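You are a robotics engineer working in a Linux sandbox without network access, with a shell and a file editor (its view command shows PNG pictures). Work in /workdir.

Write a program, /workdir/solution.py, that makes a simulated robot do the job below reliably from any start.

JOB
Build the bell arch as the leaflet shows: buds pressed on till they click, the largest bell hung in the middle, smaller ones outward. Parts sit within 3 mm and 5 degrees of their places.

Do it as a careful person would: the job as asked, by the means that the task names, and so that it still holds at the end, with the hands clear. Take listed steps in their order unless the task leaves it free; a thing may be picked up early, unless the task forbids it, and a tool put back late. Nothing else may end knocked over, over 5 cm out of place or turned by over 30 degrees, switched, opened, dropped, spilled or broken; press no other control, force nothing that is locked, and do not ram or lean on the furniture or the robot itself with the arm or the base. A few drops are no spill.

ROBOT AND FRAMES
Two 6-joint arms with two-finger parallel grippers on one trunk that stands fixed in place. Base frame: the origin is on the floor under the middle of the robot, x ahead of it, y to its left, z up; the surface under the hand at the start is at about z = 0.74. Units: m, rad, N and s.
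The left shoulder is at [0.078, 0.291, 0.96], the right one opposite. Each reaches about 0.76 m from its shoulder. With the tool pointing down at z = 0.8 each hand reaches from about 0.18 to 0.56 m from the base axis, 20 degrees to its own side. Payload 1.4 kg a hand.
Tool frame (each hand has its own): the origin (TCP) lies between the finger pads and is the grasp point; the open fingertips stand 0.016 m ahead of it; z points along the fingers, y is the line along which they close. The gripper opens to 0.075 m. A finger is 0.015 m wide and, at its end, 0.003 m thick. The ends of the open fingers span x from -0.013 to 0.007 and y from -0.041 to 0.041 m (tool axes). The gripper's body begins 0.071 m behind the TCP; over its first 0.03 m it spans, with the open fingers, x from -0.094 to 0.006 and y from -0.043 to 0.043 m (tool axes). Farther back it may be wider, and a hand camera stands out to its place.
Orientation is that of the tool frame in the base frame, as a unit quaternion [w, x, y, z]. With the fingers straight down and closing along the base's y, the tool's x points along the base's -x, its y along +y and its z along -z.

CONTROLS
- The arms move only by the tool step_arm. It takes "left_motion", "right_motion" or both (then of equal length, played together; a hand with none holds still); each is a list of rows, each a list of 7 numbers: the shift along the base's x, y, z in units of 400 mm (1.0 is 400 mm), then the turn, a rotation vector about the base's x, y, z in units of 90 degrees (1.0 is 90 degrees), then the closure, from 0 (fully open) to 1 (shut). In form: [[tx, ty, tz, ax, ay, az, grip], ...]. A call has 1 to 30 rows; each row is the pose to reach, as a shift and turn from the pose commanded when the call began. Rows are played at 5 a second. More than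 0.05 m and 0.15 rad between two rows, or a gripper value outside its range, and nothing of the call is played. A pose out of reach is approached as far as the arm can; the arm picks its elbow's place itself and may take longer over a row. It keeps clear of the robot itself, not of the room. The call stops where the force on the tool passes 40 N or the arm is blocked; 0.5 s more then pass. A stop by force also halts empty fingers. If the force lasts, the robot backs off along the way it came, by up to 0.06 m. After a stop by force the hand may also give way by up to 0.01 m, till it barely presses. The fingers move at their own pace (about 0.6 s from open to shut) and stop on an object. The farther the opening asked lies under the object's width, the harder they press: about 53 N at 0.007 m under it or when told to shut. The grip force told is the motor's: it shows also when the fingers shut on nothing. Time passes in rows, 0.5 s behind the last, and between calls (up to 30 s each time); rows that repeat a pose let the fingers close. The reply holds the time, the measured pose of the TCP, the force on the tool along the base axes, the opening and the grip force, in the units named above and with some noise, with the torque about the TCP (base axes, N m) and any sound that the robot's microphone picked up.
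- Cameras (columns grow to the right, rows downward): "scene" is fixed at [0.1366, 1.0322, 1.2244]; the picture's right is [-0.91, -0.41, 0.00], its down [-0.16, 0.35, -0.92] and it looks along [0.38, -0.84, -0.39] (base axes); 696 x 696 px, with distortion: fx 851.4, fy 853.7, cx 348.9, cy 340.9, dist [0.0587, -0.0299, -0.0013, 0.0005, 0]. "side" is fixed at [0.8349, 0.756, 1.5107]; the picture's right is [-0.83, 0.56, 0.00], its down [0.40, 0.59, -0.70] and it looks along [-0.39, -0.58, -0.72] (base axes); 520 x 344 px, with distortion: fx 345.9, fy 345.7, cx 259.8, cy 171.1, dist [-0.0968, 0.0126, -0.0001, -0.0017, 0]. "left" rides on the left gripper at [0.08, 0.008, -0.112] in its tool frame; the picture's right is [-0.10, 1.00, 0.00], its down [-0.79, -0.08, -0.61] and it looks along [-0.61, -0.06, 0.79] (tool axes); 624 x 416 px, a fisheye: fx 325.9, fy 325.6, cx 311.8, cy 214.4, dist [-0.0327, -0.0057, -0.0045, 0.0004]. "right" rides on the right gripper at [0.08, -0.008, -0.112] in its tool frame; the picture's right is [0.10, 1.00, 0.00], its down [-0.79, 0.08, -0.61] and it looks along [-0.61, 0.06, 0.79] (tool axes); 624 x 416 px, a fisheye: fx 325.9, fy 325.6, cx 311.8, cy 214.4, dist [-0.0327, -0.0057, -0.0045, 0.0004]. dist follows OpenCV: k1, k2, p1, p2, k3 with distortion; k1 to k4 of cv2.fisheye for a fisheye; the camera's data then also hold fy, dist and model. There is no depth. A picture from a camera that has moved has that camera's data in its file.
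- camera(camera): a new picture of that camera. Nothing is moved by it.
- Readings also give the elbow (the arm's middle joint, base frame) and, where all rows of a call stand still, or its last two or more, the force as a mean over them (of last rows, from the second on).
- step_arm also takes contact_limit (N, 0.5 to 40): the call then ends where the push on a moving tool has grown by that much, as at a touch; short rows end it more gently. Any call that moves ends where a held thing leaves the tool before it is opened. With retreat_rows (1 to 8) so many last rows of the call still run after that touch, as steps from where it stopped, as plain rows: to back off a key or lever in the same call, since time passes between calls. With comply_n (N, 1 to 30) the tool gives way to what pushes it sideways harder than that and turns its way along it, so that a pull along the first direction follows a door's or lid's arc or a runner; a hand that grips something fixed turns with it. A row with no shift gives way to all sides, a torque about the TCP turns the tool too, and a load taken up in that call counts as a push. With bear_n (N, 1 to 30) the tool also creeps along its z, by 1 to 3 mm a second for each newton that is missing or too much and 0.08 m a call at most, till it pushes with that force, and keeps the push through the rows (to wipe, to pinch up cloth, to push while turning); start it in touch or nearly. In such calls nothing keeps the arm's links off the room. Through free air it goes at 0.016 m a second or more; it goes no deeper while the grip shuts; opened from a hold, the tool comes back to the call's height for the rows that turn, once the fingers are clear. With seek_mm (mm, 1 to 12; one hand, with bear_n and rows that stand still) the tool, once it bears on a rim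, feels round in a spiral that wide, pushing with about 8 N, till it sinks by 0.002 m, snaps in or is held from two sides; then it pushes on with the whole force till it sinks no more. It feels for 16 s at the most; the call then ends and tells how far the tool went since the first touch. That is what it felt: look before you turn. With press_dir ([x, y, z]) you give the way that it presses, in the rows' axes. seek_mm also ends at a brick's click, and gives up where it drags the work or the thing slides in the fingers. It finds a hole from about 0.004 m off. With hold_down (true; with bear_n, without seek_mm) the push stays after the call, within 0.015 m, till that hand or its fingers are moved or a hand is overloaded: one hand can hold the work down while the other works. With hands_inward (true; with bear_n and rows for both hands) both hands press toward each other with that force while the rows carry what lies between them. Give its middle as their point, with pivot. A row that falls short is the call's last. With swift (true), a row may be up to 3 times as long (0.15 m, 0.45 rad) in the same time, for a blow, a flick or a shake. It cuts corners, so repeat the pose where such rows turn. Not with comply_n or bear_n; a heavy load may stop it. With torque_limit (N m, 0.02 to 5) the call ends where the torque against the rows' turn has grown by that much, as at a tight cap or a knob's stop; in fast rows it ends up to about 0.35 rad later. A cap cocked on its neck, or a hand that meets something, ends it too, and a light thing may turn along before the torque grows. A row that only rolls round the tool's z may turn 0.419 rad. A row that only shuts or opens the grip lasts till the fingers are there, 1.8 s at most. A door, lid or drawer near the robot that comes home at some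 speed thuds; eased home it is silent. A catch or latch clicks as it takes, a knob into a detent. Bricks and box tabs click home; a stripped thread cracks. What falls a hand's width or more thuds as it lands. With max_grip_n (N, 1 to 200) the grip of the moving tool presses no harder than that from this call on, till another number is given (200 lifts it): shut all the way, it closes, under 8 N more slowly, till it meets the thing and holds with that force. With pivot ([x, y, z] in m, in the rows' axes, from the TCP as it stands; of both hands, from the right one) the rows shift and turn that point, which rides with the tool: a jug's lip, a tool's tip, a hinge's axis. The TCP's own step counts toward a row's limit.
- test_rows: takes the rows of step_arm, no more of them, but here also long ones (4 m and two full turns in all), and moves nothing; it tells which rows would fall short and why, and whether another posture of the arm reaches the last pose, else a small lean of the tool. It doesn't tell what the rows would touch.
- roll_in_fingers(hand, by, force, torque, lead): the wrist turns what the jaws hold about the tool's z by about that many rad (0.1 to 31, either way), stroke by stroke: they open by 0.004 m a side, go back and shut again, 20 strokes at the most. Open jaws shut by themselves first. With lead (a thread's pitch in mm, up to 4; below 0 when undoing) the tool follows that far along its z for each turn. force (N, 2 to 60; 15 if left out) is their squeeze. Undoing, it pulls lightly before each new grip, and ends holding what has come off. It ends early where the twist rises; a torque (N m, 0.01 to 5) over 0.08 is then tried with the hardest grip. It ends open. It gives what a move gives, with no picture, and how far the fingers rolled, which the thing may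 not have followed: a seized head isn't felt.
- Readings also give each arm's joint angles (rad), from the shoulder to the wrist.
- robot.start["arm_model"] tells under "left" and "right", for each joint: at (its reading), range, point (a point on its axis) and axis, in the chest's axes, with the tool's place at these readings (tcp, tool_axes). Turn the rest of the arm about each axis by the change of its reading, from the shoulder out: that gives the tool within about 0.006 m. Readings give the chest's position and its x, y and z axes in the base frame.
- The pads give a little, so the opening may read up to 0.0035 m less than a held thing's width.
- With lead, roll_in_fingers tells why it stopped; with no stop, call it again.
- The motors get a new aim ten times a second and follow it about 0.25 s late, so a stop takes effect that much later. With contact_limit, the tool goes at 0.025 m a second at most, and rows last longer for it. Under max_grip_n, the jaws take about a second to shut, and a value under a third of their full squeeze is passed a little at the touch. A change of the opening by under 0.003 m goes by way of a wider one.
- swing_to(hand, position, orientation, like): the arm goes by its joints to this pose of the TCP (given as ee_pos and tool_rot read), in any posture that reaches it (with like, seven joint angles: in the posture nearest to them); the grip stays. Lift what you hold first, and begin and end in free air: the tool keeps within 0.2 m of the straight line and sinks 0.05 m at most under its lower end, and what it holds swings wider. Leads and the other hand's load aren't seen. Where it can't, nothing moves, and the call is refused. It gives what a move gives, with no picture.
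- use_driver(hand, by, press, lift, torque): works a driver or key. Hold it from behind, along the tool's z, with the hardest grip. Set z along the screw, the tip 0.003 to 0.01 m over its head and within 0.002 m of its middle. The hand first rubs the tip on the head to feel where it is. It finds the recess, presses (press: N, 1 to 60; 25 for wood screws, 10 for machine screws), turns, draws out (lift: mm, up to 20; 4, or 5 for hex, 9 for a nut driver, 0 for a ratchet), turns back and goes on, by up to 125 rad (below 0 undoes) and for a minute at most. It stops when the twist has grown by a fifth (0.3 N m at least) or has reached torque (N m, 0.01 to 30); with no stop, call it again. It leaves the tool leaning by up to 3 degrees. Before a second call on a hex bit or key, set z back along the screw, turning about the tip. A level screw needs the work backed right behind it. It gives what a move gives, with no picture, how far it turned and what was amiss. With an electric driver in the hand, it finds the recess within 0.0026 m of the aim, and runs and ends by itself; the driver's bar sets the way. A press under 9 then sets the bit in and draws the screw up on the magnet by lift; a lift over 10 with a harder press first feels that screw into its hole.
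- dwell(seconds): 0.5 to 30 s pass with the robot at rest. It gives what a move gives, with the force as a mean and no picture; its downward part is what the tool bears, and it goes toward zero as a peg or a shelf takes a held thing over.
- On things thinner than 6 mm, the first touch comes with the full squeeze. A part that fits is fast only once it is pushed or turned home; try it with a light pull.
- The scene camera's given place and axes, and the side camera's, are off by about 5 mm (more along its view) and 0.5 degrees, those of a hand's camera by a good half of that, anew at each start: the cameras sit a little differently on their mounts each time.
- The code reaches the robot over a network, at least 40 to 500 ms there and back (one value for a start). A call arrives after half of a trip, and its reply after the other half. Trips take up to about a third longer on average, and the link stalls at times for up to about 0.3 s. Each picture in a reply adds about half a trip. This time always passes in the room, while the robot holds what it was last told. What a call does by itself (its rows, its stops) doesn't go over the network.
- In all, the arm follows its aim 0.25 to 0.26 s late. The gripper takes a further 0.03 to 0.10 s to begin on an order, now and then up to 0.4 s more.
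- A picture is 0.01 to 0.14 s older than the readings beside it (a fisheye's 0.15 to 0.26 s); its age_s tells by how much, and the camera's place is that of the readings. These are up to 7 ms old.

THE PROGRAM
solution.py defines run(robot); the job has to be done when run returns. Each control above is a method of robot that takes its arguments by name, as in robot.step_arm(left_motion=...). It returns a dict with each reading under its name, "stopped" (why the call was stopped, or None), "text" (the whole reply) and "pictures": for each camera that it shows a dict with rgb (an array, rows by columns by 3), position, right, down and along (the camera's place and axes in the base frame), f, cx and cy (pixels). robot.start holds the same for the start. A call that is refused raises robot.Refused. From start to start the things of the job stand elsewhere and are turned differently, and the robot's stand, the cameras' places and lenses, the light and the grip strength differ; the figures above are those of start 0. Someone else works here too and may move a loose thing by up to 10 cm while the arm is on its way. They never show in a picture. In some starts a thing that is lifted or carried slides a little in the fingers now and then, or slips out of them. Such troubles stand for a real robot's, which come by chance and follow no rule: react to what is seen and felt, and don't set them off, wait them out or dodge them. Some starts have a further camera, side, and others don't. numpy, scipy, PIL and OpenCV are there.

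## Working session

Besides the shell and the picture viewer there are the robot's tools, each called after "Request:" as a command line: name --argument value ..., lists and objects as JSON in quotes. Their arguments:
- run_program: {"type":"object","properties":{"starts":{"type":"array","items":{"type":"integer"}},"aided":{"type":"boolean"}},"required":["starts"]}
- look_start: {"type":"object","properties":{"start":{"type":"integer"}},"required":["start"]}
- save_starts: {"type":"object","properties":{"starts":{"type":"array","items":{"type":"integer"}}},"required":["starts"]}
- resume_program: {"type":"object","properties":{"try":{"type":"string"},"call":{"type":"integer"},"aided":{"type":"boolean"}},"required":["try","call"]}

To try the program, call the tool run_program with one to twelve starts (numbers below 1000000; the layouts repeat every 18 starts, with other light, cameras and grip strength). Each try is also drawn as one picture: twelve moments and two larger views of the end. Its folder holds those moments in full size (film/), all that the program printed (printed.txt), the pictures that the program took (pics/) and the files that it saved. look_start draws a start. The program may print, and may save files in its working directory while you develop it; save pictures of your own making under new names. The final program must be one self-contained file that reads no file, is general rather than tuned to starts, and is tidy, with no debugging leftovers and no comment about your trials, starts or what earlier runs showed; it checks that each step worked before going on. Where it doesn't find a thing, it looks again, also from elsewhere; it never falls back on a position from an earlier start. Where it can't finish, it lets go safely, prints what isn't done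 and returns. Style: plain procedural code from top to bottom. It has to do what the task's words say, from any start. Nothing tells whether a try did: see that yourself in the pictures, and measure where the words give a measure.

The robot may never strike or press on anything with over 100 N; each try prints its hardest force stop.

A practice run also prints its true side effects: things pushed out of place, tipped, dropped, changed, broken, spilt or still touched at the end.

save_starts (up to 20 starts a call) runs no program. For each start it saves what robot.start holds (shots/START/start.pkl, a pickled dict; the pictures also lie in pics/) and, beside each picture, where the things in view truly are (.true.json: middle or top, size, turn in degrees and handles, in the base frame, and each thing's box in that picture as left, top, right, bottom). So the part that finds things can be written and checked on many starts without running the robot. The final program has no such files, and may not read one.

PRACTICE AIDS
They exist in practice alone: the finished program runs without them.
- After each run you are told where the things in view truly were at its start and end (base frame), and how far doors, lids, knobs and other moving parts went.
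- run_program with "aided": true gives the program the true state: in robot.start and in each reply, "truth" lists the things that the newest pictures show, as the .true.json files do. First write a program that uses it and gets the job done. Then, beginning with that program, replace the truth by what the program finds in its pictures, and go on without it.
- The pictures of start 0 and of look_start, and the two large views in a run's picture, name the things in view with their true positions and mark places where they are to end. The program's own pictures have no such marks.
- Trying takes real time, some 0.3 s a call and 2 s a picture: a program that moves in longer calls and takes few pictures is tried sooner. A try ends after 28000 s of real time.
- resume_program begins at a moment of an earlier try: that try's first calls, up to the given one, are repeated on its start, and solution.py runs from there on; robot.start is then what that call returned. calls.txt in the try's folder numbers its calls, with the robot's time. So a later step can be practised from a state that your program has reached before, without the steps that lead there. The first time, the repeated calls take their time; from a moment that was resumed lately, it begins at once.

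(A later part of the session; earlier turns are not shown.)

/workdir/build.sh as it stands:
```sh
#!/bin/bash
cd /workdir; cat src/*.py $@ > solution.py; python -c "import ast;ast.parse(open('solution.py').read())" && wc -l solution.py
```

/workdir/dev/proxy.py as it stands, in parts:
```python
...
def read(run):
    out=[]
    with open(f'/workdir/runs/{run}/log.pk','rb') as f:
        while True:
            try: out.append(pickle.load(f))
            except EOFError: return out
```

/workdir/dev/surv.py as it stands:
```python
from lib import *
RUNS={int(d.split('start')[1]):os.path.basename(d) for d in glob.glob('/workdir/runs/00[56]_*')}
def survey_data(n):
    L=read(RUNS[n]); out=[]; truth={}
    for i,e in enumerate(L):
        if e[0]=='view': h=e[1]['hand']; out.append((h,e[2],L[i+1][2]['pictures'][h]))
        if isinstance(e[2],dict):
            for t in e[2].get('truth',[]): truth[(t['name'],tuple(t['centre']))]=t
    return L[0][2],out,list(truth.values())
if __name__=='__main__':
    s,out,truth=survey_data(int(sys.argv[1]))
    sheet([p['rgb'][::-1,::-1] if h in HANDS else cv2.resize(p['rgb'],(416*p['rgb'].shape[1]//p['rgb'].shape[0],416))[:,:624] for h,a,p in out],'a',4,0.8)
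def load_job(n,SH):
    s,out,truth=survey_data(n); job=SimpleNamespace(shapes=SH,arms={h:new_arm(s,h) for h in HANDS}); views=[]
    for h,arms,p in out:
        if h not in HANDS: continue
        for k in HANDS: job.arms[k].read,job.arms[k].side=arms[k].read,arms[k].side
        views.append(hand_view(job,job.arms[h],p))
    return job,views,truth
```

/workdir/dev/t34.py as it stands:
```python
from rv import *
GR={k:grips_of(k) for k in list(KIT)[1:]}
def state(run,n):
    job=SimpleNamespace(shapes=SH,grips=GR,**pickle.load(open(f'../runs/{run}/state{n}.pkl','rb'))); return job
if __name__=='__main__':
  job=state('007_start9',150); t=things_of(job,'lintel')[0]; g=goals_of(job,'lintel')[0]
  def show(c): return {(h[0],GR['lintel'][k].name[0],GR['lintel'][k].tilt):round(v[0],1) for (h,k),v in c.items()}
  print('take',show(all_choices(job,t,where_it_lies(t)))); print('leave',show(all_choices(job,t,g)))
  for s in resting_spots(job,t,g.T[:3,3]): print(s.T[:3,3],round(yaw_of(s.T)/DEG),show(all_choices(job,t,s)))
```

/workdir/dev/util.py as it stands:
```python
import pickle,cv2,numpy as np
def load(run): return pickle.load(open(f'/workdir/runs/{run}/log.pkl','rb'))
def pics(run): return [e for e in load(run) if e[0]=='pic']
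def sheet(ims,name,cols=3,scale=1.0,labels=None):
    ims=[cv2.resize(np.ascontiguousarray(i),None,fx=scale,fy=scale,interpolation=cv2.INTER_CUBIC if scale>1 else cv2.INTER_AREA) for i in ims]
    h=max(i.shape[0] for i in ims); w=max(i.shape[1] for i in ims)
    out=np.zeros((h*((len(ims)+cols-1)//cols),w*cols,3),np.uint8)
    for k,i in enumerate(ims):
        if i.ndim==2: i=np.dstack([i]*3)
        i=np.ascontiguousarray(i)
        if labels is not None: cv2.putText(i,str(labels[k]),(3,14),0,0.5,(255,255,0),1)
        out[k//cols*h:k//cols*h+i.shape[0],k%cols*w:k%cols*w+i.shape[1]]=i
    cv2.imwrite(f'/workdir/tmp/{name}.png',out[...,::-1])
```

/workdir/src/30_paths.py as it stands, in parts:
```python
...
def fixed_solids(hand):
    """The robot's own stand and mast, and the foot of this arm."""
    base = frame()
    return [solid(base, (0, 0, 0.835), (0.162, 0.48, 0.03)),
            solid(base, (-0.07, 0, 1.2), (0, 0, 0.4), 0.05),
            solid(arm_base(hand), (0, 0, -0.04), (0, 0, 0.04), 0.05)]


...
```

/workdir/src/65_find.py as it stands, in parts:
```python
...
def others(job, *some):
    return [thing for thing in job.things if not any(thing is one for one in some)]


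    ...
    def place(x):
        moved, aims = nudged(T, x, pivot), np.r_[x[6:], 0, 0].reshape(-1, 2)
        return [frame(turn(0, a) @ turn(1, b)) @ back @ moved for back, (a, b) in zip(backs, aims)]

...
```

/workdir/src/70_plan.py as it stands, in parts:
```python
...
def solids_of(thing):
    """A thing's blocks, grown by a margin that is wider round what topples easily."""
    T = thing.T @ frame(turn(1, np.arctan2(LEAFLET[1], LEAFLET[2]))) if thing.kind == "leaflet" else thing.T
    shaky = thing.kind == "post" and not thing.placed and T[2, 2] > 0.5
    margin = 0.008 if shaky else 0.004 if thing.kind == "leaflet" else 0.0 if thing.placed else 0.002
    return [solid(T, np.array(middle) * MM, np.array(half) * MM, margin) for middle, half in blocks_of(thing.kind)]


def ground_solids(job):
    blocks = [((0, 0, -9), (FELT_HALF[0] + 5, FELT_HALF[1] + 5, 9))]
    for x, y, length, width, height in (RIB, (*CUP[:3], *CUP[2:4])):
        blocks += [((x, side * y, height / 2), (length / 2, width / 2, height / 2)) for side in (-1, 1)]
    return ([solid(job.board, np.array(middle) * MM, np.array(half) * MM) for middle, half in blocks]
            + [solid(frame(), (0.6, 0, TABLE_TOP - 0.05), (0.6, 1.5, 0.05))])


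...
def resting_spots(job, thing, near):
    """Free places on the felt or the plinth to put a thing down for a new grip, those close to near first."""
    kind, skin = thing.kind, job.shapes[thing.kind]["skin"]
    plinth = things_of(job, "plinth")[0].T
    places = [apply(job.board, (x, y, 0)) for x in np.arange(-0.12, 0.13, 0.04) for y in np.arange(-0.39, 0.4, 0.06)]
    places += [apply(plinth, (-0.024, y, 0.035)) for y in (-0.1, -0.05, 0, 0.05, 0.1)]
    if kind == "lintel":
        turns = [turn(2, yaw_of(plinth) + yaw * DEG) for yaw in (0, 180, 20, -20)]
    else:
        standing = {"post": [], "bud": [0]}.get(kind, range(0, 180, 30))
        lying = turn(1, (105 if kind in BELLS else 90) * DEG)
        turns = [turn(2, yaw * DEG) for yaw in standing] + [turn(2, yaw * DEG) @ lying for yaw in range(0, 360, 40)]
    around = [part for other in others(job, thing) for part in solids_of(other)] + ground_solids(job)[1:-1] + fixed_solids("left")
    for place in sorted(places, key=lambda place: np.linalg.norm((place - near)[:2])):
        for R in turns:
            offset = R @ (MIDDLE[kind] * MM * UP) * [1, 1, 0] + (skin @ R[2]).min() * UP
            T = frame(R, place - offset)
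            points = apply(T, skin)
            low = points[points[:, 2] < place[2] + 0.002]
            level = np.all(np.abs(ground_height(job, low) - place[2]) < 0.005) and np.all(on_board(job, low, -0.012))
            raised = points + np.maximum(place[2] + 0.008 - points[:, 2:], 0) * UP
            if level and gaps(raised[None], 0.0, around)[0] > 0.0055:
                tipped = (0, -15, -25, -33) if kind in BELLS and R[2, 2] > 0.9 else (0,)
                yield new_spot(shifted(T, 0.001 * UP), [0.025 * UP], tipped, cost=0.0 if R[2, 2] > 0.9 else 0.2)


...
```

```bash
cd /workdir && cat tmp/layouts.txt | head -80; cat dev/lib.py | head -60; cat dev/t20.py; cat dev/proxy.py
```

```text
[(696, 696, 3), (696, 696, 3), (696, 696, 3), (696, 696, 3), (696, 696, 3), (696, 696, 3), (696, 696, 3), (696, 696, 3), (696, 696, 3), (696, 696, 3), (696, 696, 3), (696, 696, 3), (696, 696, 3), (696, 696, 3), (696, 696, 3), (696, 696, 3), (696, 696, 3), (696, 696, 3)]
--- 0 [0.1366, 1.0322, 1.2244] ['000_scene.png', '000_left.png', '000_right.png', '000_side.png']
   blue felt board    [0.411, 0.198, 0.755] [0.86, 0.32, 0.031] -90.0 0
   brass bud          [0.282, -0.159, 0.778] [0.022, 0.022, 0.041] -107.0 0
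   brass bud          [0.555, 0.435, 0.778] [0.022, 0.022, 0.041] 67.0 0
   large brass bell   [0.446, 0.565, 0.789] [0.043, 0.043, 0.061] -78.0 0
   lintel             [0.326, 0.198, 0.799] [0.37, 0.061, 0.064] -90.0 0
   medium brass bell  [0.419, 0.445, 0.786] [0.036, 0.036, 0.055] -21.0 0
   medium brass bell  [0.627, -0.156, 0.75] [0.036, 0.036, 0.055] 82.0 106
   rosewood plinth    [0.481, 0.198, 0.775] [0.39, 0.1, 0.035] -90.0 0
   small brass bell   [0.363, -0.058, 0.783] [0.03, 0.03, 0.05] 144.0 0
   small brass bell   [0.633, 0.5, 0.748] [0.03, 0.03, 0.05] -94.0 104
   tiny brass bell    [0.311, -0.052, 0.78] [0.024, 0.024, 0.045] -90.0 0
   tiny brass bell    [0.343, -0.231, 0.78] [0.024, 0.024, 0.045] 163.0 0
   turned post        [0.398, -0.205, 0.847] [0.03, 0.029, 0.179] -97.0 0
   turned post        [0.562, 0.586, 0.847] [0.03, 0.029, 0.179] -155.0 0
--- 1 [0.1723, -0.7521, 1.2075] ['000_scene.png', '000_left.png', '000_right.png', '000_side.png']
   blue felt board    [0.376, 0.076, 0.755] [0.86, 0.32, 0.031] -87.0 0
   brass bud          [0.234, 0.307, 0.778]  89.0 0
   brass bud          [0.282, -0.324, 0.778]  61.0 0
   large brass bell   [0.577, 0.35, 0.752]  75.0 107
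   lintel             [0.292, 0.039, 0.79] [0.37, 0.061, 0.064] 93.0 0
   medium brass bell  [0.264, 0.414, 0.786]  -101.0 0
   medium brass bell  [0.417, -0.296, 0.786]  168.0 0
   rosewood plinth    [0.446, 0.08, 0.775] [0.39, 0.1, 0.035] -87.0 0
   small brass bell   [0.346, 0.446, 0.783]  -150.0 0
   small brass bell   [0.592, -0.063, 0.748]  -98.0 106
   tiny brass bell    [0.301, -0.189, 0.78]  151.0 0
   tiny brass bell    [0.362, -0.299, 0.78]  160.0 0
   turned post        [0.428, 0.489, 0.847] [0.03, 0.029, 0.179] -4.0 0
   turned post        [0.525, -0.202, 0.847] [0.03, 0.029, 0.179] 152.0 0
--- 2 [-0.186, 1.045, 1.1662] ['000_scene.png', '000_left.png', '000_right.png', '000_side.png']
   blue felt board    [0.374, 0.21, 0.755] [0.86, 0.32, 0.031] -90.0 0
   brass bud          [0.426, 0.548, 0.778]  46.0 0
   brass bud          [0.568, -0.093, 0.75]  76.0 95
   large brass bell   [0.457, 0.701, 0.752]  -4.0 107
   lintel             [0.29, 0.209, 0.799] [0.37, 0.061, 0.064] -90.0 0
   medium brass bell  [0.347, 0.562, 0.786]  -80.0 0
   medium brass bell  [0.492, -0.192, 0.786]  3.0 0
   rosewood plinth    [0.459, 0.2, 0.775] [0.39, 0.1, 0.035] 101.0 0
   small brass bell   [0.274, -0.012, 0.783]  115.0 0
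   small brass bell   [0.286, 0.511, 0.783]  148.0 0
   tiny brass bell    [0.289, -0.066, 0.78]  -146.0 0
   tiny brass bell    [0.355, -0.21, 0.78]  -50.0 0
   turned post        [0.432, -0.178, 0.847] [0.03, 0.029, 0.179] 116.0 0
   turned post        [0.526, 0.557, 0.847] [0.03, 0.029, 0.179] 60.0 0
--- 3 [0.3761, -0.8924, 1.1602] ['000_scene.png', '000_left.png', '000_right.png', '000_side.png']
   bell arch leaflet  [0.67, 0.253, 0.873]  -74.0 0
   blue felt board    [0.313, 0.06, 0.755] [0.86, 0.32, 0.031] -91.0 0
   brass bud          [0.271, 0.391, 0.778]  93.0 0
   brass bud          [0.481, -0.263, 0.76]  -128.0 0
   large brass bell   [0.37, 0.515, 0.777]  -119.0 36
   lintel             [0.229, 0.062, 0.799] [0.37, 0.061, 0.064] -91.0 0
   medium brass bell  [0.205, 0.353, 0.786]  -48.0 0
   medium brass bell  [0.339, -0.332, 0.786]  92.0 0
   rosewood plinth    [0.383, 0.059, 0.775] [0.39, 0.1, 0.035] -91.0 0
   small brass bell   [0.324, -0.184, 0.783]  37.0 0
   small brass bell   [0.463, 0.469, 0.783]  -12.0 0
   tiny brass bell    [0.185, -0.188, 0.78]  -114.0 0
   tiny brass bell    [0.273, -0.42, 0.747]  -51.0 102
   turned post        [0.298, -0.05, 0.847] [0.03, 0.029, 0.179] 146.0 0
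   turned post        [0.532, 0.236, 0.755] [0.03, 0.029, 0.179] 27.0 90
--- 4 [0.3928, -0.6914, 1.1566] ['000_scene.png', '000_left.png', '000_right.png', '000_side.png']
   blue felt board    [0.383, 0.211, 0.755] [0.86, 0.32, 0.031] -91.0 0
   brass bud          [0.318, -0.182, 0.778]  101.0 0
   brass bud          [0.381, 0.373, 0.778]  -79.0 0
   large brass bell   [0.456, 0.609, 0.789]  111.0 0
   lintel             [0.298, 0.241, 0.79] [0.37, 0.061, 0.064] 94.0 0
   medium brass bell  [0.385, 0.607, 0.786]  63.0 0
   medium brass bell  [0.423, -0.172, 0.786]  30.0 0
   rosewood plinth    [0.453, 0.21, 0.775] [0.39, 0.1, 0.035] -91.0 0
   small brass bell   [0.322, -0.004, 0.783]  -179.0 0
   small brass bell   [0.523, 0.533, 0.783]  -98.0 0
   tiny brass bell    [0.279, -0.037, 0.78]  -91.0 0
   tiny brass bell    [0.399, -0.108, 0.78]  -40.0 0
   turned post        [0.429, 0.545, 0.847] [0.03, 0.029, 0.179] 162.0 0
   turned post        [0.49, -0.182, 0.847] [0.03, 0.029, 0.179] 98.0 0
--- 5 [-0.2314, -1.381, 1.3294] ['000_scene.png', '000_left.png', '000_right.png', '000_side.png']
   blue felt board    [0.477, 0.086, 0.755] [0.86, 0.32, 0.031] -90.0 0
   brass bud          [0.524, 0.369, 0.778]  -36.0 0
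import glob,os,sys,time,pickle
os.environ.setdefault('OMP_NUM_THREADS','1')
sys.path.insert(0,'/workdir/dev')
for _f in sorted(glob.glob('/workdir/src/*.py')): exec(compile(open(_f).read(),_f,'exec'))
from util import sheet
from proxy import read
np.set_printoptions(precision=2,suppress=True,linewidth=170)
COL=[(0,255,0),(0,255,255),(255,255,0),(255,0,255),(255,128,0),(120,120,255),(255,0,0)]
def draw(view,items,K=2,crop=None,flip=True):
    im=cv2.resize((255*(view['rgb'].clip(0,255)/255.)**0.75).astype(np.uint8),None,fx=K,fy=K,interpolation=cv2.INTER_CUBIC); allp=[]
    for shape,T,screens in items:
        P,N,st,px=visible_outline(view,shape,T,screens); allp.append(px)
        for u,s in zip(px,st): cv2.circle(im,tuple(int(v) for v in (u+0.5)*K),0 if K<3 else 1,COL[s],-1)
    if crop:
        p=allp[0]; c=((p.min(0)+p.max(0))/2*K).astype(int) if len(p) else np.array([300,200])*K
        im=np.pad(im,((crop,crop),(crop,crop),(0,0)))[c[1]+crop//2:c[1]+crop//2+crop,c[0]+crop//2:c[0]+crop//2+crop]
    return im[::-1,::-1] if flip and view['lens']['model']=='fisheye' else im
def kind_of(name): return [k for k in ('large','medium','small','tiny','bud','post','lintel','plinth','board','leaflet') if k in name][0]
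from surv import *
SH=make_shapes()
def tcentre(t):
    s=SH[t.kind]; lo,hi=s['spots'].min(0),s['spots'].max(0)
    if t.kind in BELLS: hi[2]=BELLS[t.kind][1]*MM
    return apply(t.T,(lo+hi)/2*[1,1,1]) if t.kind!='leaflet' else apply(t.T,[.0965,0,.1325])
def compare(job,truth):
    out=[]; used=set()
    for t in job.things:
        c=[(np.linalg.norm(tcentre(t)-u['centre']),i) for i,u in enumerate(truth) if t.kind in u['name']]; d,i=min(c+[(9,0)]); used.add(i); u=truth[i]
        tilt=np.arccos(np.clip(t.T[2,2],-1,1))/DEG; dy=wrap(yaw_of(t.T)/DEG-90-u['yaw'],180 if t.kind in BELLS else 360) if t.kind not in('post','bud') and tilt<20 else 0
        bad=d>.006 or abs(tilt-u.get('tilt',0))>7 or abs(dy)>8
        out.append(f"{t.kind[:3]}{t.match*100:.0f}"+(f"[!d{d*1000:.0f} t{tilt:.0f}/{u.get('tilt',0)} y{dy:.0f}]" if bad else ''))
    return ' '.join(out)+' MISSING '+str(missing(job))*bool(missing(job))
if __name__=='__main__':
  for n in [int(a) for a in sys.argv[1:]] or sorted(RUNS):
    job,views,truth=load_job(n,SH); job.things=[]
    for h in HANDS: calibrate_mount(job,job.arms[h],[v for v in views if v['hand']==h])
    calibrate_arms(job,views); t0=time.time(); find_leaflet(job,views); t1=time.time(); find_things(job,views)
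    print(n,f'{t1-t0:.0f}+{time.time()-t1:.0f}s',compare(job,truth),flush=True)
    pickle.dump((job.arms,job.board,job.things),open(f'../tmp/world{n}.pkl','wb'))
    if len(sys.argv)==2: sheet([draw(v,[(SH[t.kind],inverse(v['T'])@t.T,screens(job,v,t)) for t in job.things],1)[100:] for v in views],'a',3,1)
def world(n):
    job,views,truth=load_job(n,SH); job.arms,job.board,job.things=pickle.load(open(f'../tmp/world{n}.pkl','rb'))
    for v in views:
        arm=job.arms[v['hand']]; v['T']=tool_pose(arm.base,link_angles(arm,v['read'],v['side']))@arm.mount
        v['fingers']=[(s,T) for (s,_),T in zip(v['fingers'],finger_places(arm.mount,.075))]
    return job,views,truth
import pickle,time,traceback
class Proxy:
    def __init__(s,robot):
        s._r=robot; s.start=robot.start; s.Refused=robot.Refused; s.n=0; s.f=open('log.pk','wb'); s.note('start',{},robot.start); s.t0=time.time(); s.clock=0; s.npic=0
    def note(s,name,kw,r): pickle.dump((name,kw,r),s.f); s.f.flush()
    def __getattr__(s,name):
        def call(**kw):
            s.n+=1
            r=getattr(s._r,name)(**kw); s.note(name,kw,{k:v for k,v in r.items() if k!='text'}); s.clock=r.get('clock',s.clock); s.npic+=name=='camera'
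            return r
        return call
def read(run):
    out=[]
    with open(f'/workdir/runs/{run}/log.pk','rb') as f:
        while True:
            try: out.append(pickle.load(f))
            except EOFError: return out
```

View /workdir/start0/pics/000_scene.png

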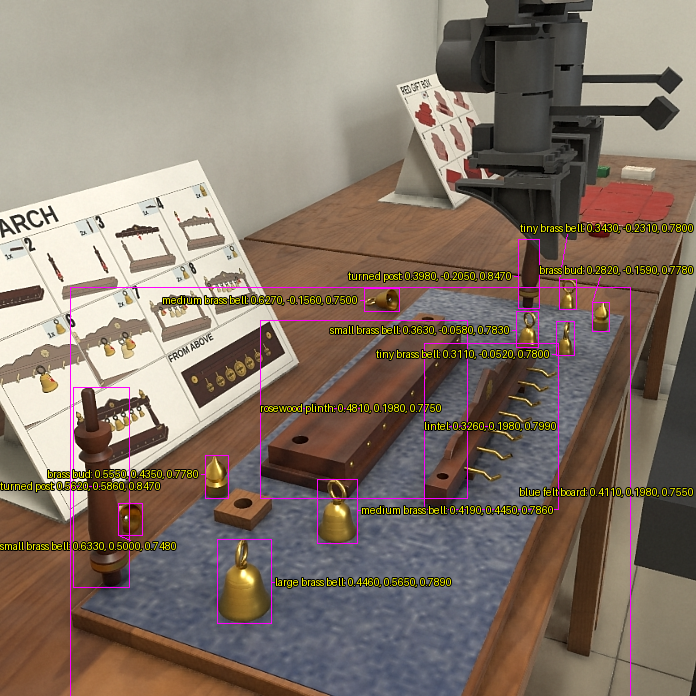

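```bash
cd /workdir && python - <<'E'
import re
cur=None
for l in open('tmp/layouts.txt').read().split('\n')[1:]:
    if l.startswith('---'): print('\n'+l.split()[1],end=': '); continue
    m=re.match(r'\s+(.*?)\s+\[([^\]]*)\]\s+(\[.*\])?\s*(\S+) (\S+)',l)
    if not m: continue
    n=m.group(1); c=[round(float(v)*1000) for v in m.group(2).split(',')]; yaw,tilt=float(m.group(4)),float(m.group(5))
    k=[k for k in('large','medium','small','tiny','bud','post','lintel','plinth','board','leaflet') if k in n][0]
    if k in('plinth','lintel','post') or tilt>5: print(f"{k}({c[0]},{c[1]}"+(f",y{yaw:.0f}" if k in('plinth','lintel') else '')+(f",t{tilt:.0f}" if tilt>5 else '')+')',end=' ')
E
cd dev && python t34.py 2>&1 | tail -20
```

```text
0: lintel(326,198,y-90) medium(627,-156,t106) plinth(481,198,y-90) small(633,500,t104) post(398,-205) post(562,586) 
1: large(577,350,t107) lintel(292,39,y93) plinth(446,80,y-87) small(592,-63,t106) post(428,489) post(525,-202) 
2: bud(568,-93,t95) large(457,701,t107) lintel(290,209,y-90) plinth(459,200,y101) post(432,-178) post(526,557) 
3: large(370,515,t36) lintel(229,62,y-91) plinth(383,59,y-91) tiny(273,-420,t102) post(298,-50) post(532,236,t90) 
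4: lintel(298,241,y94) plinth(453,210,y-91) post(429,545) post(490,-182) 
5: lintel(396,136,y87) plinth(547,86,y-90) post(400,-321) post(473,354) 
6: bud(383,557,t95) large(494,583,t107) lintel(324,93,y-91) plinth(479,91,y-91) post(368,451) post(605,-265) 
7: lintel(328,206,y-90) medium(512,-277,t106) plinth(614,83,y8) post(475,512) post(587,-62) 
8: lintel(235,241,y-88) plinth(389,246,y-88) post(232,-10) post(541,192,t90) 
9: lintel(285,66,y-90) plinth(440,66,y-90) post(419,-257) post(525,390) 
10: lintel(224,36,y-89) plinth(379,38,y-89) post(226,425) post(517,-324) 
11: lintel(278,12,y105) plinth(441,44,y-87) post(531,204) post(648,-187,t90) 
12: lintel(379,193,y-89) medium(692,-17,t106) plinth(533,196,y-89) post(452,169) post(660,-124) 
13: large(636,315,t94) lintel(340,48,y-90) plinth(494,48,y-90) post(619,-54) post(662,219,t46) 
14: lintel(344,145,y91) plinth(589,158,y88) post(443,311) post(472,-59) 
15: lintel(329,51,y-92) plinth(483,47,y-92) post(415,-351) post(514,452) 
16: bud(508,432,t88) lintel(240,248,y-90) plinth(394,248,y-90) post(302,144) post(377,781,t90) 
17: large(376,693,t107) lintel(221,199,y-89) medium(530,-178,t107) plinth(376,201,y-89) post(445,592) post(519,92) take {('l', 'c', -15): np.float64(1.2), ('l', 'c', 0): np.float64(1.3), ('l', 'c', 15): np.float64(1.2), ('l', 'c', 30): np.float64(1.1), ('r', 'c', 0): np.float64(1.3), ('r', 'c', 15): np.float64(1.3), ('r', 'c', 30): np.float64(1.2), ('r', 'h', 0): np.float64(0.7)}
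leave {('l', 'h', 28): np.float64(1.0), ('l', 'h', 35): np.float64(1.4), ('l', 'h', 42): np.float64(1.3), ('l', 'h', 50): np.float64(1.2), ('l', 'h', 65): np.float64(1.1), ('l', 'h', 90): np.float64(0.4), ('r', 'h', 28): np.float64(1.0), ('r', 'h', 35): np.float64(1.4), ('r', 'h', 42): np.float64(1.3), ('r', 'h', 50): np.float64(1.2), ('r', 'h', 65): np.float64(1.0), ('r', 'h', 90): np.float64(0.8)}
[0.37 0.09 0.76] 0 {('l', 'c', -15): np.float64(0.3), ('l', 'c', 0): np.float64(0.4), ('l', 'h', 28): np.float64(0.4), ('r', 'h', 28): np.float64(0.4)}
[0.37 0.03 0.76] 0 {('l', 'c', 0): np.float64(0.4), ('l', 'h', 28): np.float64(0.4), ('r', 'c', 0): np.float64(0.4), ('r', 'h', 28): np.float64(0.4)}
[ 0.37 -0.03  0.76] 0 {('l', 'h', 28): np.float64(0.4), ('r', 'h', 28): np.float64(0.4)}
[ 0.37 -0.09  0.76] 0 {('l', 'h', 28): np.float64(0.4), ('r', 'h', 28): np.float64(0.4)}
```

```bash
cd /workdir && python - <<'E'
s=open('src/70_plan.py').read()
old=s[s.index('    around = [part for other in others(job, thing)'):s.index('        for R in turns:\n            offset')]
new='''    for place in sorted(places, key=lambda place: np.linalg.norm((place - near)[:2])):
        around = [part for other in others(job, thing) if other.kind != "plinth" or place[2] < plinth[2, 3] + 0.02
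                  for part in solids_of(other)] + ground_solids(job)[1:-1] + fixed_solids("left")
'''
s=s.replace(old,new)
open('src/70_plan.py','w').write(s)
E
cd dev && sed -i 's/round(v\[0\],1)/round(float(v[0]),1)/' t34.py && python t34.py 2>&1 | tail -20
```

```text
take {('l', 'c', -15): 1.2, ('l', 'c', 0): 1.3, ('l', 'c', 15): 1.2, ('l', 'c', 30): 1.1, ('r', 'c', 0): 1.3, ('r', 'c', 15): 1.3, ('r', 'c', 30): 1.2, ('r', 'h', 0): 0.7}
leave {('l', 'h', 28): 1.0, ('l', 'h', 35): 1.4, ('l', 'h', 42): 1.3, ('l', 'h', 50): 1.2, ('l', 'h', 65): 1.1, ('l', 'h', 90): 0.4, ('r', 'h', 28): 1.0, ('r', 'h', 35): 1.4, ('r', 'h', 42): 1.3, ('r', 'h', 50): 1.2, ('r', 'h', 65): 1.0, ('r', 'h', 90): 0.8}
[0.42 0.06 0.79] 0 {('l', 'c', -15): 0.7, ('l', 'c', 0): 1.3, ('l', 'c', 15): 1.2, ('l', 'c', 30): 0.8, ('l', 'h', 28): 1.0, ('l', 'h', 35): 1.3, ('l', 'h', 42): 1.2, ('l', 'h', 50): 1.0, ('l', 'h', 65): 0.5, ('r', 'c', 15): 1.2, ('r', 'c', 30): 0.7, ('r', 'h', 28): 1.0, ('r', 'h', 35): 1.3, ('r', 'h', 42): 1.2, ('r', 'h', 50): 1.0, ('r', 'h', 65): 0.4}
[0.42 0.06 0.79] -180 {('l', 'c', 0): 1.3, ('l', 'c', 15): 1.2, ('l', 'c', 30): 1.1, ('l', 'c', -15): 0.7, ('l', 'h', 0): 0.5, ('l', 'h', 8): 0.6, ('l', 'h', 16): 0.5, ('l', 'h', 24): 0.4, ('r', 'c', 15): 1.2, ('r', 'c', 30): 1.1, ('r', 'h', 24): 0.4, ('r', 'h', 16): 0.5}
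[0.37 0.09 0.76] 0 {('l', 'c', -15): 0.3, ('l', 'c', 0): 0.4, ('l', 'h', 28): 0.4, ('r', 'h', 28): 0.4}
[0.37 0.03 0.76] 0 {('l', 'c', 0): 0.4, ('l', 'h', 28): 0.4, ('r', 'c', 0): 0.4, ('r', 'h', 28): 0.4}
[ 0.37 -0.03  0.76] 0 {('l', 'h', 28): 0.4, ('r', 'h', 28): 0.4}
[ 0.37 -0.09  0.76] 0 {('l', 'h', 28): 0.4, ('r', 'h', 28): 0.4}
```

```bash
cd /workdir && cat dev/cfg.py && ./build.sh dev/exp_run.py
```

```text
resume=None
1897 solution.py
```

Request:
run_program --starts '[9,10,15]' --aided true

```text
start 9: the program ran to its end; ended at 1188 s after 505 calls; force stops 0; side effects: none; picture: runs/008_start9/film.png
truly, at the start (base frame, m): rosewood plinth middle [0.44, 0.066, 0.775], turned -90.0 degrees; turned post middle [0.525, 0.39, 0.847], turned -169.0 degrees; turned post middle [0.419, -0.257, 0.847], turned -163.0 degrees; lintel middle [0.285, 0.066, 0.799], turned -90.0 degrees; tiny brass bell middle [0.27, -0.184, 0.78], turned -90.0 degrees; small brass bell middle [0.291, 0.416, 0.783], turned 71.0 degrees; medium brass bell middle [0.383, -0.316, 0.786], turned -166.0 degrees; large brass bell middle [0.346, 0.337, 0.789], turned -59.0 degrees; medium brass bell middle [0.267, 0.34, 0.786], turned -147.0 degrees; small brass bell middle [0.562, -0.03, 0.765], turned 12.0 degrees; tiny brass bell middle [0.292, -0.334, 0.78], turned -115.0 degrees; brass bud middle [0.221, 0.175, 0.778], turned 178.0 degrees; brass bud middle [0.434, -0.343, 0.778], turned 9.0 degrees; blue felt board middle [0.37, 0.066, 0.755], turned -90.0 degrees
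truly, at the end (base frame, m): rosewood plinth middle [0.44, 0.066, 0.775], turned -90.0 degrees; turned post middle [0.458, 0.231, 0.862], turned 162.0 degrees; turned post middle [0.458, -0.1, 0.862], turned -144.0 degrees; lintel middle [0.437, 0.065, 0.95], turned -90.0 degrees; tiny brass bell middle [0.27, -0.184, 0.78], turned -90.0 degrees; small brass bell middle [0.42, 0.152, 0.907], turned 90.0 degrees; medium brass bell middle [0.419, 0.023, 0.905], turned -90.0 degrees; large brass bell middle [0.419, 0.066, 0.902], turned -88.0 degrees; medium brass bell middle [0.419, 0.108, 0.905], turned -91.0 degrees; small brass bell middle [0.562, -0.03, 0.765], turned 12.0 degrees; tiny brass bell middle [0.292, -0.334, 0.78], turned -115.0 degrees; brass bud middle [0.457, 0.231, 0.961], turned -171.0 degrees; brass bud middle [0.458, -0.1, 0.961], turned 112.0 degrees
ang [0.5 0.9 1.1]  hang [ 1.1 -0.5  0.8]  hang [ 0.1 -1.2  1. ]  check 0.63 [-0.2  0.1  0.2] [ 0.1 -0.1  1.4]
#226 t392 r567 medium goal -1 right ring 30 p0 m0.9 from [ 383. -319.  771.]
  hang [ 0.8  0.9 -1.9]  hang [-0.9 -0.2 -0.9]  hang [ 0.3 -0.2 -0.9]  hang [-1.3  0.2 -1.7]  check 0.63 [ 0.9 -0.2 -0.7] [0.7 0.6 1.8]
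#251 t439 r625 medium goal 1 left ring 30 p0 m0.8 from [266. 338. 770.]
  hang [ 1.2 -0.4  1.8]  hang [-0.1 -0.6  0.5]  hang [-0.6 -2.   1.2]  hang [-0.7 -1.5  0.3]  check 0.63 [-0.5  0.3 -0. ] [-0.9 -1.1 -2. ]
#276 t487 r706 small goal 2 left ring 10 p-12 m0.5 from [290. 414. 769.]
#287 t506 r735 small goal 2 left ring 10 p-12 m0.3 from [290. 414. 770.]
  hang [0.9 0.1 0.9]  hang [ 0.2 -0.1  0.5]  hang [-0.1 -0.8  0.2]  hang [-0.1 -0.5 -0.8]  check 0.67 [ 0.3 -0.4 -0.6] [ 0.3 -2.1 -0.4]
#308 t541 r804 small rest right skirt 45 p0 m1.4 from [563. -31. 752.]
#319 t582 r861 small goal -2 right skirt 45 p-34 m-0.6 from [563. -33. 753.]
#329 t615 r908 small rest right skirt 45 p0 m1.4 from [563. -33. 754.]
#339 t649 r953 small rest right skirt 45 p0 m1.4 from [563. -34. 754.]
#349 t682 r998 small rest right skirt 45 p0 m1.4 from [564. -33. 754.]
#359 t716 r1044 small rest right skirt 45 p0 m1.4 from [563. -33. 754.]
#369 t750 r1092 small rest right skirt 45 p0 m1.4 from [563. -34. 754.]
#379 t783 r1138 small rest right skirt 45 p0 m1.4 from [563. -34. 754.]
#389 t816 r1174 small rest right skirt 45 p0 m1.4 from [564. -34. 754.]
#399 t849 r1209 small rest right skirt 45 p0 m1.4 from [563. -33. 754.]
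#409 t882 r1247 tiny goal -3 right ring 10 p-34 m0.7 from [ 270. -186.  769.]
#416 t904 r1273 tiny goal -3 right ring 10 p-34 m0.7 from [ 269. -187.  769.]
#424 t929 r1300 tiny goal -3 right ring 10 p-34 m0.7 from [ 269. -187.  769.]
#432 t954 r1329 tiny goal -3 right ring 10 p-34 m0.7 from [ 269. -187.  769.]
#440 t979 r1361 tiny goal -3 right ring 10 p-34 m0.7 from [ 268. -186.  769.]
#448 t1004 r1393 tiny goal -3 right ring 10 p-34 m0.7 from [ 269. -186.  769.]
#456 t1029 r1424 tiny goal -3 right ring 10 p-34 m0.7 from [ 269. -187.  769.]
#464 t1054 r1455 tiny goal -3 right ring 10 p-34 m0.7 from [ 269. -187.  769.]
#472 t1080 r1486 tiny goal -3 right ring 10 p-34 m0.7 from [ 269. -187.  769.]
#480 t1105 r1512 tiny goal -3 right ring 10 p-34 m0.7 from [ 269. -187.  769.]
#488 t1130 r1542 tiny goal -3 right ring 10 p-34 m0.7 from [ 269. -187.  769.]
#496 t1155 r1575 tiny goal -3 right ring 10 p-34 m0.7 from [ 269. -186.  769.]
end 505 1188.0 1611

start 10: the program ran to its end; ended at 819 s after 436 calls; force stops 0; side effects: none; picture: runs/008_start10/film.png
truly, at the start (base frame, m): rosewood plinth middle [0.379, 0.038, 0.775], turned -89.0 degrees; turned post middle [0.226, 0.425, 0.847], turned 18.0 degrees; turned post middle [0.517, -0.324, 0.83], turned -156.0 degrees; lintel middle [0.224, 0.036, 0.799], turned -89.0 degrees; tiny brass bell middle [0.206, -0.235, 0.78], turned -11.0 degrees; small brass bell middle [0.462, 0.228, 0.783], turned 38.0 degrees; medium brass bell middle [0.359, -0.265, 0.786], turned -98.0 degrees; large brass bell middle [0.423, 0.463, 0.789], turned 174.0 degrees; medium brass bell middle [0.273, 0.293, 0.786], turned -41.0 degrees; small brass bell middle [0.288, -0.202, 0.783], turned -99.0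 degrees; tiny brass bell middle [0.304, -0.332, 0.78], turned -144.0 degrees; brass bud middle [0.462, 0.15, 0.778], turned -33.0 degrees; brass bud middle [0.514, -0.249, 0.76], turned 131.0 degrees; blue felt board middle [0.309, 0.037, 0.755], turned -89.0 degrees; bell arch leaflet middle [0.634, 0.26, 0.873], turned -81.0 degrees
truly, at the end (base frame, m): rosewood plinth middle [0.379, 0.038, 0.775], turned -89.0 degrees; turned post middle [0.392, 0.203, 0.863], turned -42.0 degrees; turned post middle [0.397, -0.127, 0.863], turned -121.0 degrees; lintel middle [0.372, 0.037, 0.95], turned -89.0 degrees; tiny brass bell middle [0.204, -0.242, 0.78], turned 60.0 degrees; small brass bell middle [0.353, 0.123, 0.906], turned 89.0 degrees; medium brass bell middle [0.355, -0.006, 0.904], turned -90.0 degrees; large brass bell middle [0.355, 0.037, 0.901], turned 91.0 degrees; medium brass bell middle [0.354, 0.08, 0.904], turned -90.0 degrees; small brass bell middle [0.356, -0.049, 0.906], turned -89.0 degrees; tiny brass bell middle [0.357, -0.092, 0.909], turned -89.0 degrees; brass bud middle [0.389, 0.203, 0.961], turned -18.0 degrees; brass bud middle [0.394, -0.127, 0.961], turned -113.0 degrees
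1.5 -0.2 -0.9] [-0.  -1.8  0.2]
#124 t211 r309 bud goal -1 right base 30 p0 m1.8 from [ 518. -249.  758.]
  lower 0 0 [ 1.4 -0.1 10.8] [-2.8 -0.4  2.8] ['snap']
  check 0.59 [ 0.  -1.3  2.4] [-0.1  0.1 -0. ]
#153 t255 r387 bud goal 1 left base 30 p0 m1.3 from [463. 150. 772.]
  lower 0 0 [ 1.1 -0.2  9. ] [-3.4  0.  -1.8] []
  check 0.53 [0.4 0.5 1. ] [-0.   0.3  0. ]
#184 t304 r458 large goal 0 left ring 30 p0 m1.4 from [424. 465. 775.]
  hang [-0.3 -0.  -0.9]  hang [-0.4 -0.5  1. ]  hang [ 0.3 -0.1 -0.5]  hang [ 0.2 -0.3 -0.5]  check 0.58 [ 1.5 -0.2 -1.5] [-0.   1.1 -1.7]
#206 t346 r513 medium goal -1 right ring 30 p0 m1.0 from [ 362. -266.  771.]
  hang [ 0.   0.1 -0. ]  hang [ 0.5  1.2 -0.7]  hang [-1.4 -1.3 -1.2]  hang [-0.5  0.4 -0.2]  check 0.66 [-1.3 -0.3  0.3] [-0.1 -2.5 -1.2]
#236 t394 r567 medium goal 1 left ring 20 p-12 m0.6 from [273. 292. 770.]
  hang [ 0.7 -0.9  1.8]  hang [-0.1  0.3  1.3]  hang [-0.3  0.  -0.2]  hang [-0.7  0.4 -0.8]  check 0.61 [ 3.  -0.3 -2. ] [ 0.3  1.6 -5.1]
#260 t439 r621 small goal 2 left ring 40 p0 m0.9 from [464. 228. 770.]
  hang [0.  0.8 0.8]  hang [1.4 0.5 1.4]  hang [ 0.5 -0.4  0.6]  hang [ 0.3 -0.3  1.4]  check 0.65 [-0.4 -0.3 -0. ] [-0.3 -1.  -6.1]
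#285 t483 r697 small goal -2 right ring 10 p-12 m0.6 from [ 290. -202.  768.]
  hang [-0.1 -0.6 -1.3]  hang [0.7 0.9 0.7]  hang [-1.6  0.2  0.1]  hang [-1.   0.1 -1.1]  check 0.67 [-0.7  0.1 -0.1] [-1.  -1.7  0. ]
#309 t522 r774 tiny goal -3 right ring 40 p0 m0.9 from [ 307. -333.  768.]
  hang [-0.7  0.3  0.4]  hang [ 0.5 -0.   0. ]  hang [-0.9 -0.7  0.4]  hang [0.7 0.1 0.2]  check 0.6 [-1.2 -0.1  0.2] [-0.3 -3.2  1.1]
#335 t561 r848 tiny goal 3 left ring 40 p0 m0.5 from [ 208. -236.  767.]
#348 t585 r880 tiny goal 3 left skirt 45 p0 m-0.2 from [ 207. -240.  768.]
#359 t598 r901 tiny goal 3 left skirt 45 p0 m-0.3 from [ 208. -240.  769.]
#371 t614 r929 tiny goal 3 right ring 10 p-34 m-0.5 from [ 208. -238.  769.]
#375 t632 r952 tiny goal 3 right ring 10 p-34 m-0.4 from [ 205. -241.  766.]
#382 t653 r981 tiny goal 3 right ring 10 p-34 m-0.3 from [ 205. -243.  768.]
#390 t679 r1021 tiny goal 3 right ring 10 p-34 m-0.3 from [ 205. -244.  768.]
#398 t705 r1059 tiny goal 3 right ring 10 p-34 m-0.3 from [ 205. -244.  768.]
#407 t731 r1097 tiny goal 3 right ring 10 p-34 m-0.3 from [ 205. -244.  769.]
#416 t758 r1137 tiny goal 3 right ring 10 p-34 m-0.3 from [ 205. -244.  768.]
#425 t784 r1169 tiny goal 3 right ring 10 p-34 m-0.4 from [ 205. -244.  769.]
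end 436 818.6 1200

start 15: the program ran to its end; ended at 841 s after 479 calls; force stops 0; side effects: none; picture: runs/008_start15/film.png
truly, at the start (base frame, m): rosewood plinth middle [0.483, 0.047, 0.775], turned -92.0 degrees; turned post middle [0.514, 0.452, 0.847], turned -35.0 degrees; turned post middle [0.415, -0.351, 0.847], turned 117.0 degrees; lintel middle [0.329, 0.051, 0.799], turned -92.0 degrees; tiny brass bell middle [0.306, -0.198, 0.78], turned -92.0 degrees; small brass bell middle [0.452, 0.442, 0.783], turned -167.0 degrees; medium brass bell middle [0.561, -0.232, 0.786], turned 115.0 degrees; large brass bell middle [0.367, 0.435, 0.789], turned 51.0 degrees; medium brass bell middle [0.399, 0.125, 0.786], turned -105.0 degrees; small brass bell middle [0.284, -0.262, 0.783], turned -158.0 degrees; tiny brass bell middle [0.35, -0.326, 0.78], turned -80.0 degrees; brass bud middle [0.476, 0.345, 0.778], turned -128.0 degrees; brass bud middle [0.547, -0.305, 0.778], turned 36.0 degrees; blue felt board middle [0.413, 0.049, 0.755], turned -92.0 degrees
truly, at the end (base frame, m): rosewood plinth middle [0.483, 0.047, 0.775], turned -92.0 degrees; turned post middle [0.506, 0.211, 0.863], turned -65.0 degrees; turned post middle [0.497, -0.118, 0.862], turned 161.0 degrees; lintel middle [0.481, 0.047, 0.95], turned -92.0 degrees; tiny brass bell middle [0.306, -0.198, 0.78], turned -92.0 degrees; small brass bell middle [0.466, 0.133, 0.907], turned 88.0 degrees; medium brass bell middle [0.462, 0.004, 0.905], turned 88.0 degrees; large brass bell middle [0.463, 0.047, 0.902], turned 88.0 degrees; medium brass bell middle [0.464, 0.09, 0.905], turned -91.0 degrees; small brass bell middle [0.461, -0.037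, 0.907], turned -92.0 degrees; tiny brass bell middle [0.35, -0.326, 0.78], turned -80.0 degrees; brass bud middle [0.506, 0.212, 0.961], turned 170.0 degrees; brass bud middle [0.496, -0.118, 0.961], turned 106.0 degrees
0.52 [-0.1 -1.8  2.7] [-0.  -0.3 -0. ]
#245 t390 r571 bud goal 1 left base 30 p0 m1.5 from [477. 345. 772.]
  lower 0 0 [ 0.1 -1.   8.3] [-2.5  0.   0.1] []
  check 0.59 [ 0.4 -0.7  0.1] [ 0.2 -0.5  0. ]
#274 t437 r648 large goal 0 left ring 30 p0 m1.5 from [368. 436. 774.]
  hang [-0.6 -0.4 -0.6]  hang [ 0.6 -1.8  0.4]  hang [-0.6  1.1  0.2]  hang [-1.   0.9 -1.4]  check 0.56 [ 2.3 -0.6 -1.6] [-0.4  2.4 -2.4]
#295 t470 r708 medium goal 1 left ring 40 p0 m1.2 from [399. 126. 773.]
#299 t478 r724 medium goal 1 left ring 40 p0 m1.2 from [400. 125. 774.]
#306 t493 r750 medium goal 1 left ring 30 p0 m1.1 from [387. 218. 771.]
  hang [ 0.5 -0.4  0.1]  hang [0.6 0.1 0.9]  hang [-0.6 -1.  -0.6]  hang [ 0.2 -0.1  0.4]  check 0.56 [ 2.  -0.4 -1.5] [-0.1  1.4  0. ]
#328 t531 r815 medium goal -1 right ring 30 p0 m1.0 from [ 563. -233.  770.]
  hang [ 0.1 -0.5 -1.7]  hang [ 0.4  0.2 -0.6]  hang [ 0.1  0.4 -0.7]  hang [ 0.6  0.3 -0.2]  check 0.56 [ 1.1 -0.1 -0.9] [0.6 0.9 6.1]
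#349 t571 r884 small goal -2 left ring 30 p0 m1.0 from [ 283. -263.  771.]
  hang [ 0.  -0.5 -0.2]  hang [ 0.1 -1.2 -0.3]  hang [-1.1 -1.   0. ]  hang [ 0.1  1.4 -1.8]  check 0.59 [ 1.7  0.2 -1. ] [ 4.1  1.6 -4.4]
#377 t621 r963 small goal 2 left ring 30 p0 m0.9 from [454. 443. 769.]
#380 t629 r974 small goal 2 left ring 30 p0 m1.0 from [451. 445. 770.]
#382 t632 r979 small goal 2 left ring 30 p0 m0.9 from [451. 446. 771.]
  hang [ 1.7 -0.9 -0.5]  hang [ 0.8 -0.3  0.2]  hang [ 0.5 -0.2  0.5]  hang [-0.2  0.1 -0.5]  check 0.64 [ 3.1 -0.6 -2. ] [-0.2  1.4  1. ]
#405 t666 r1045 tiny goal -3 right ring 30 p-12 m0.7 from [ 349. -327.  768.]
#412 t683 r1074 tiny goal -3 right ring 30 p-12 m0.7 from [ 348. -328.  768.]
#418 t697 r1099 tiny goal -3 right ring 30 p-12 m0.7 from [ 348. -328.  768.]
#424 t712 r1125 tiny goal -3 right ring 30 p-12 m0.7 from [ 348. -328.  769.]
#430 t726 r1147 tiny goal -3 right ring 30 p-12 m0.7 from [ 348. -328.  768.]
#436 t739 r1165 tiny goal -3 right ring 30 p-12 m0.7 from [ 348. -328.  769.]
#442 t753 r1183 tiny goal -3 right ring 30 p-12 m0.7 from [ 348. -328.  768.]
#448 t766 r1198 tiny goal -3 right ring 30 p-12 m0.7 from [ 348. -328.  768.]
#454 t780 r1220 tiny goal -3 right ring 30 p-12 m0.7 from [ 348. -328.  768.]
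#460 t794 r1241 tiny goal -3 right ring 30 p-12 m0.7 from [ 348. -328.  768.]
#466 t808 r1261 tiny goal -3 right ring 30 p-12 m0.7 from [ 348. -328.  768.]
#472 t822 r1279 tiny goal -3 right ring 30 p-12 m0.7 from [ 348. -328.  768.]
end 479 840.8 1298
```

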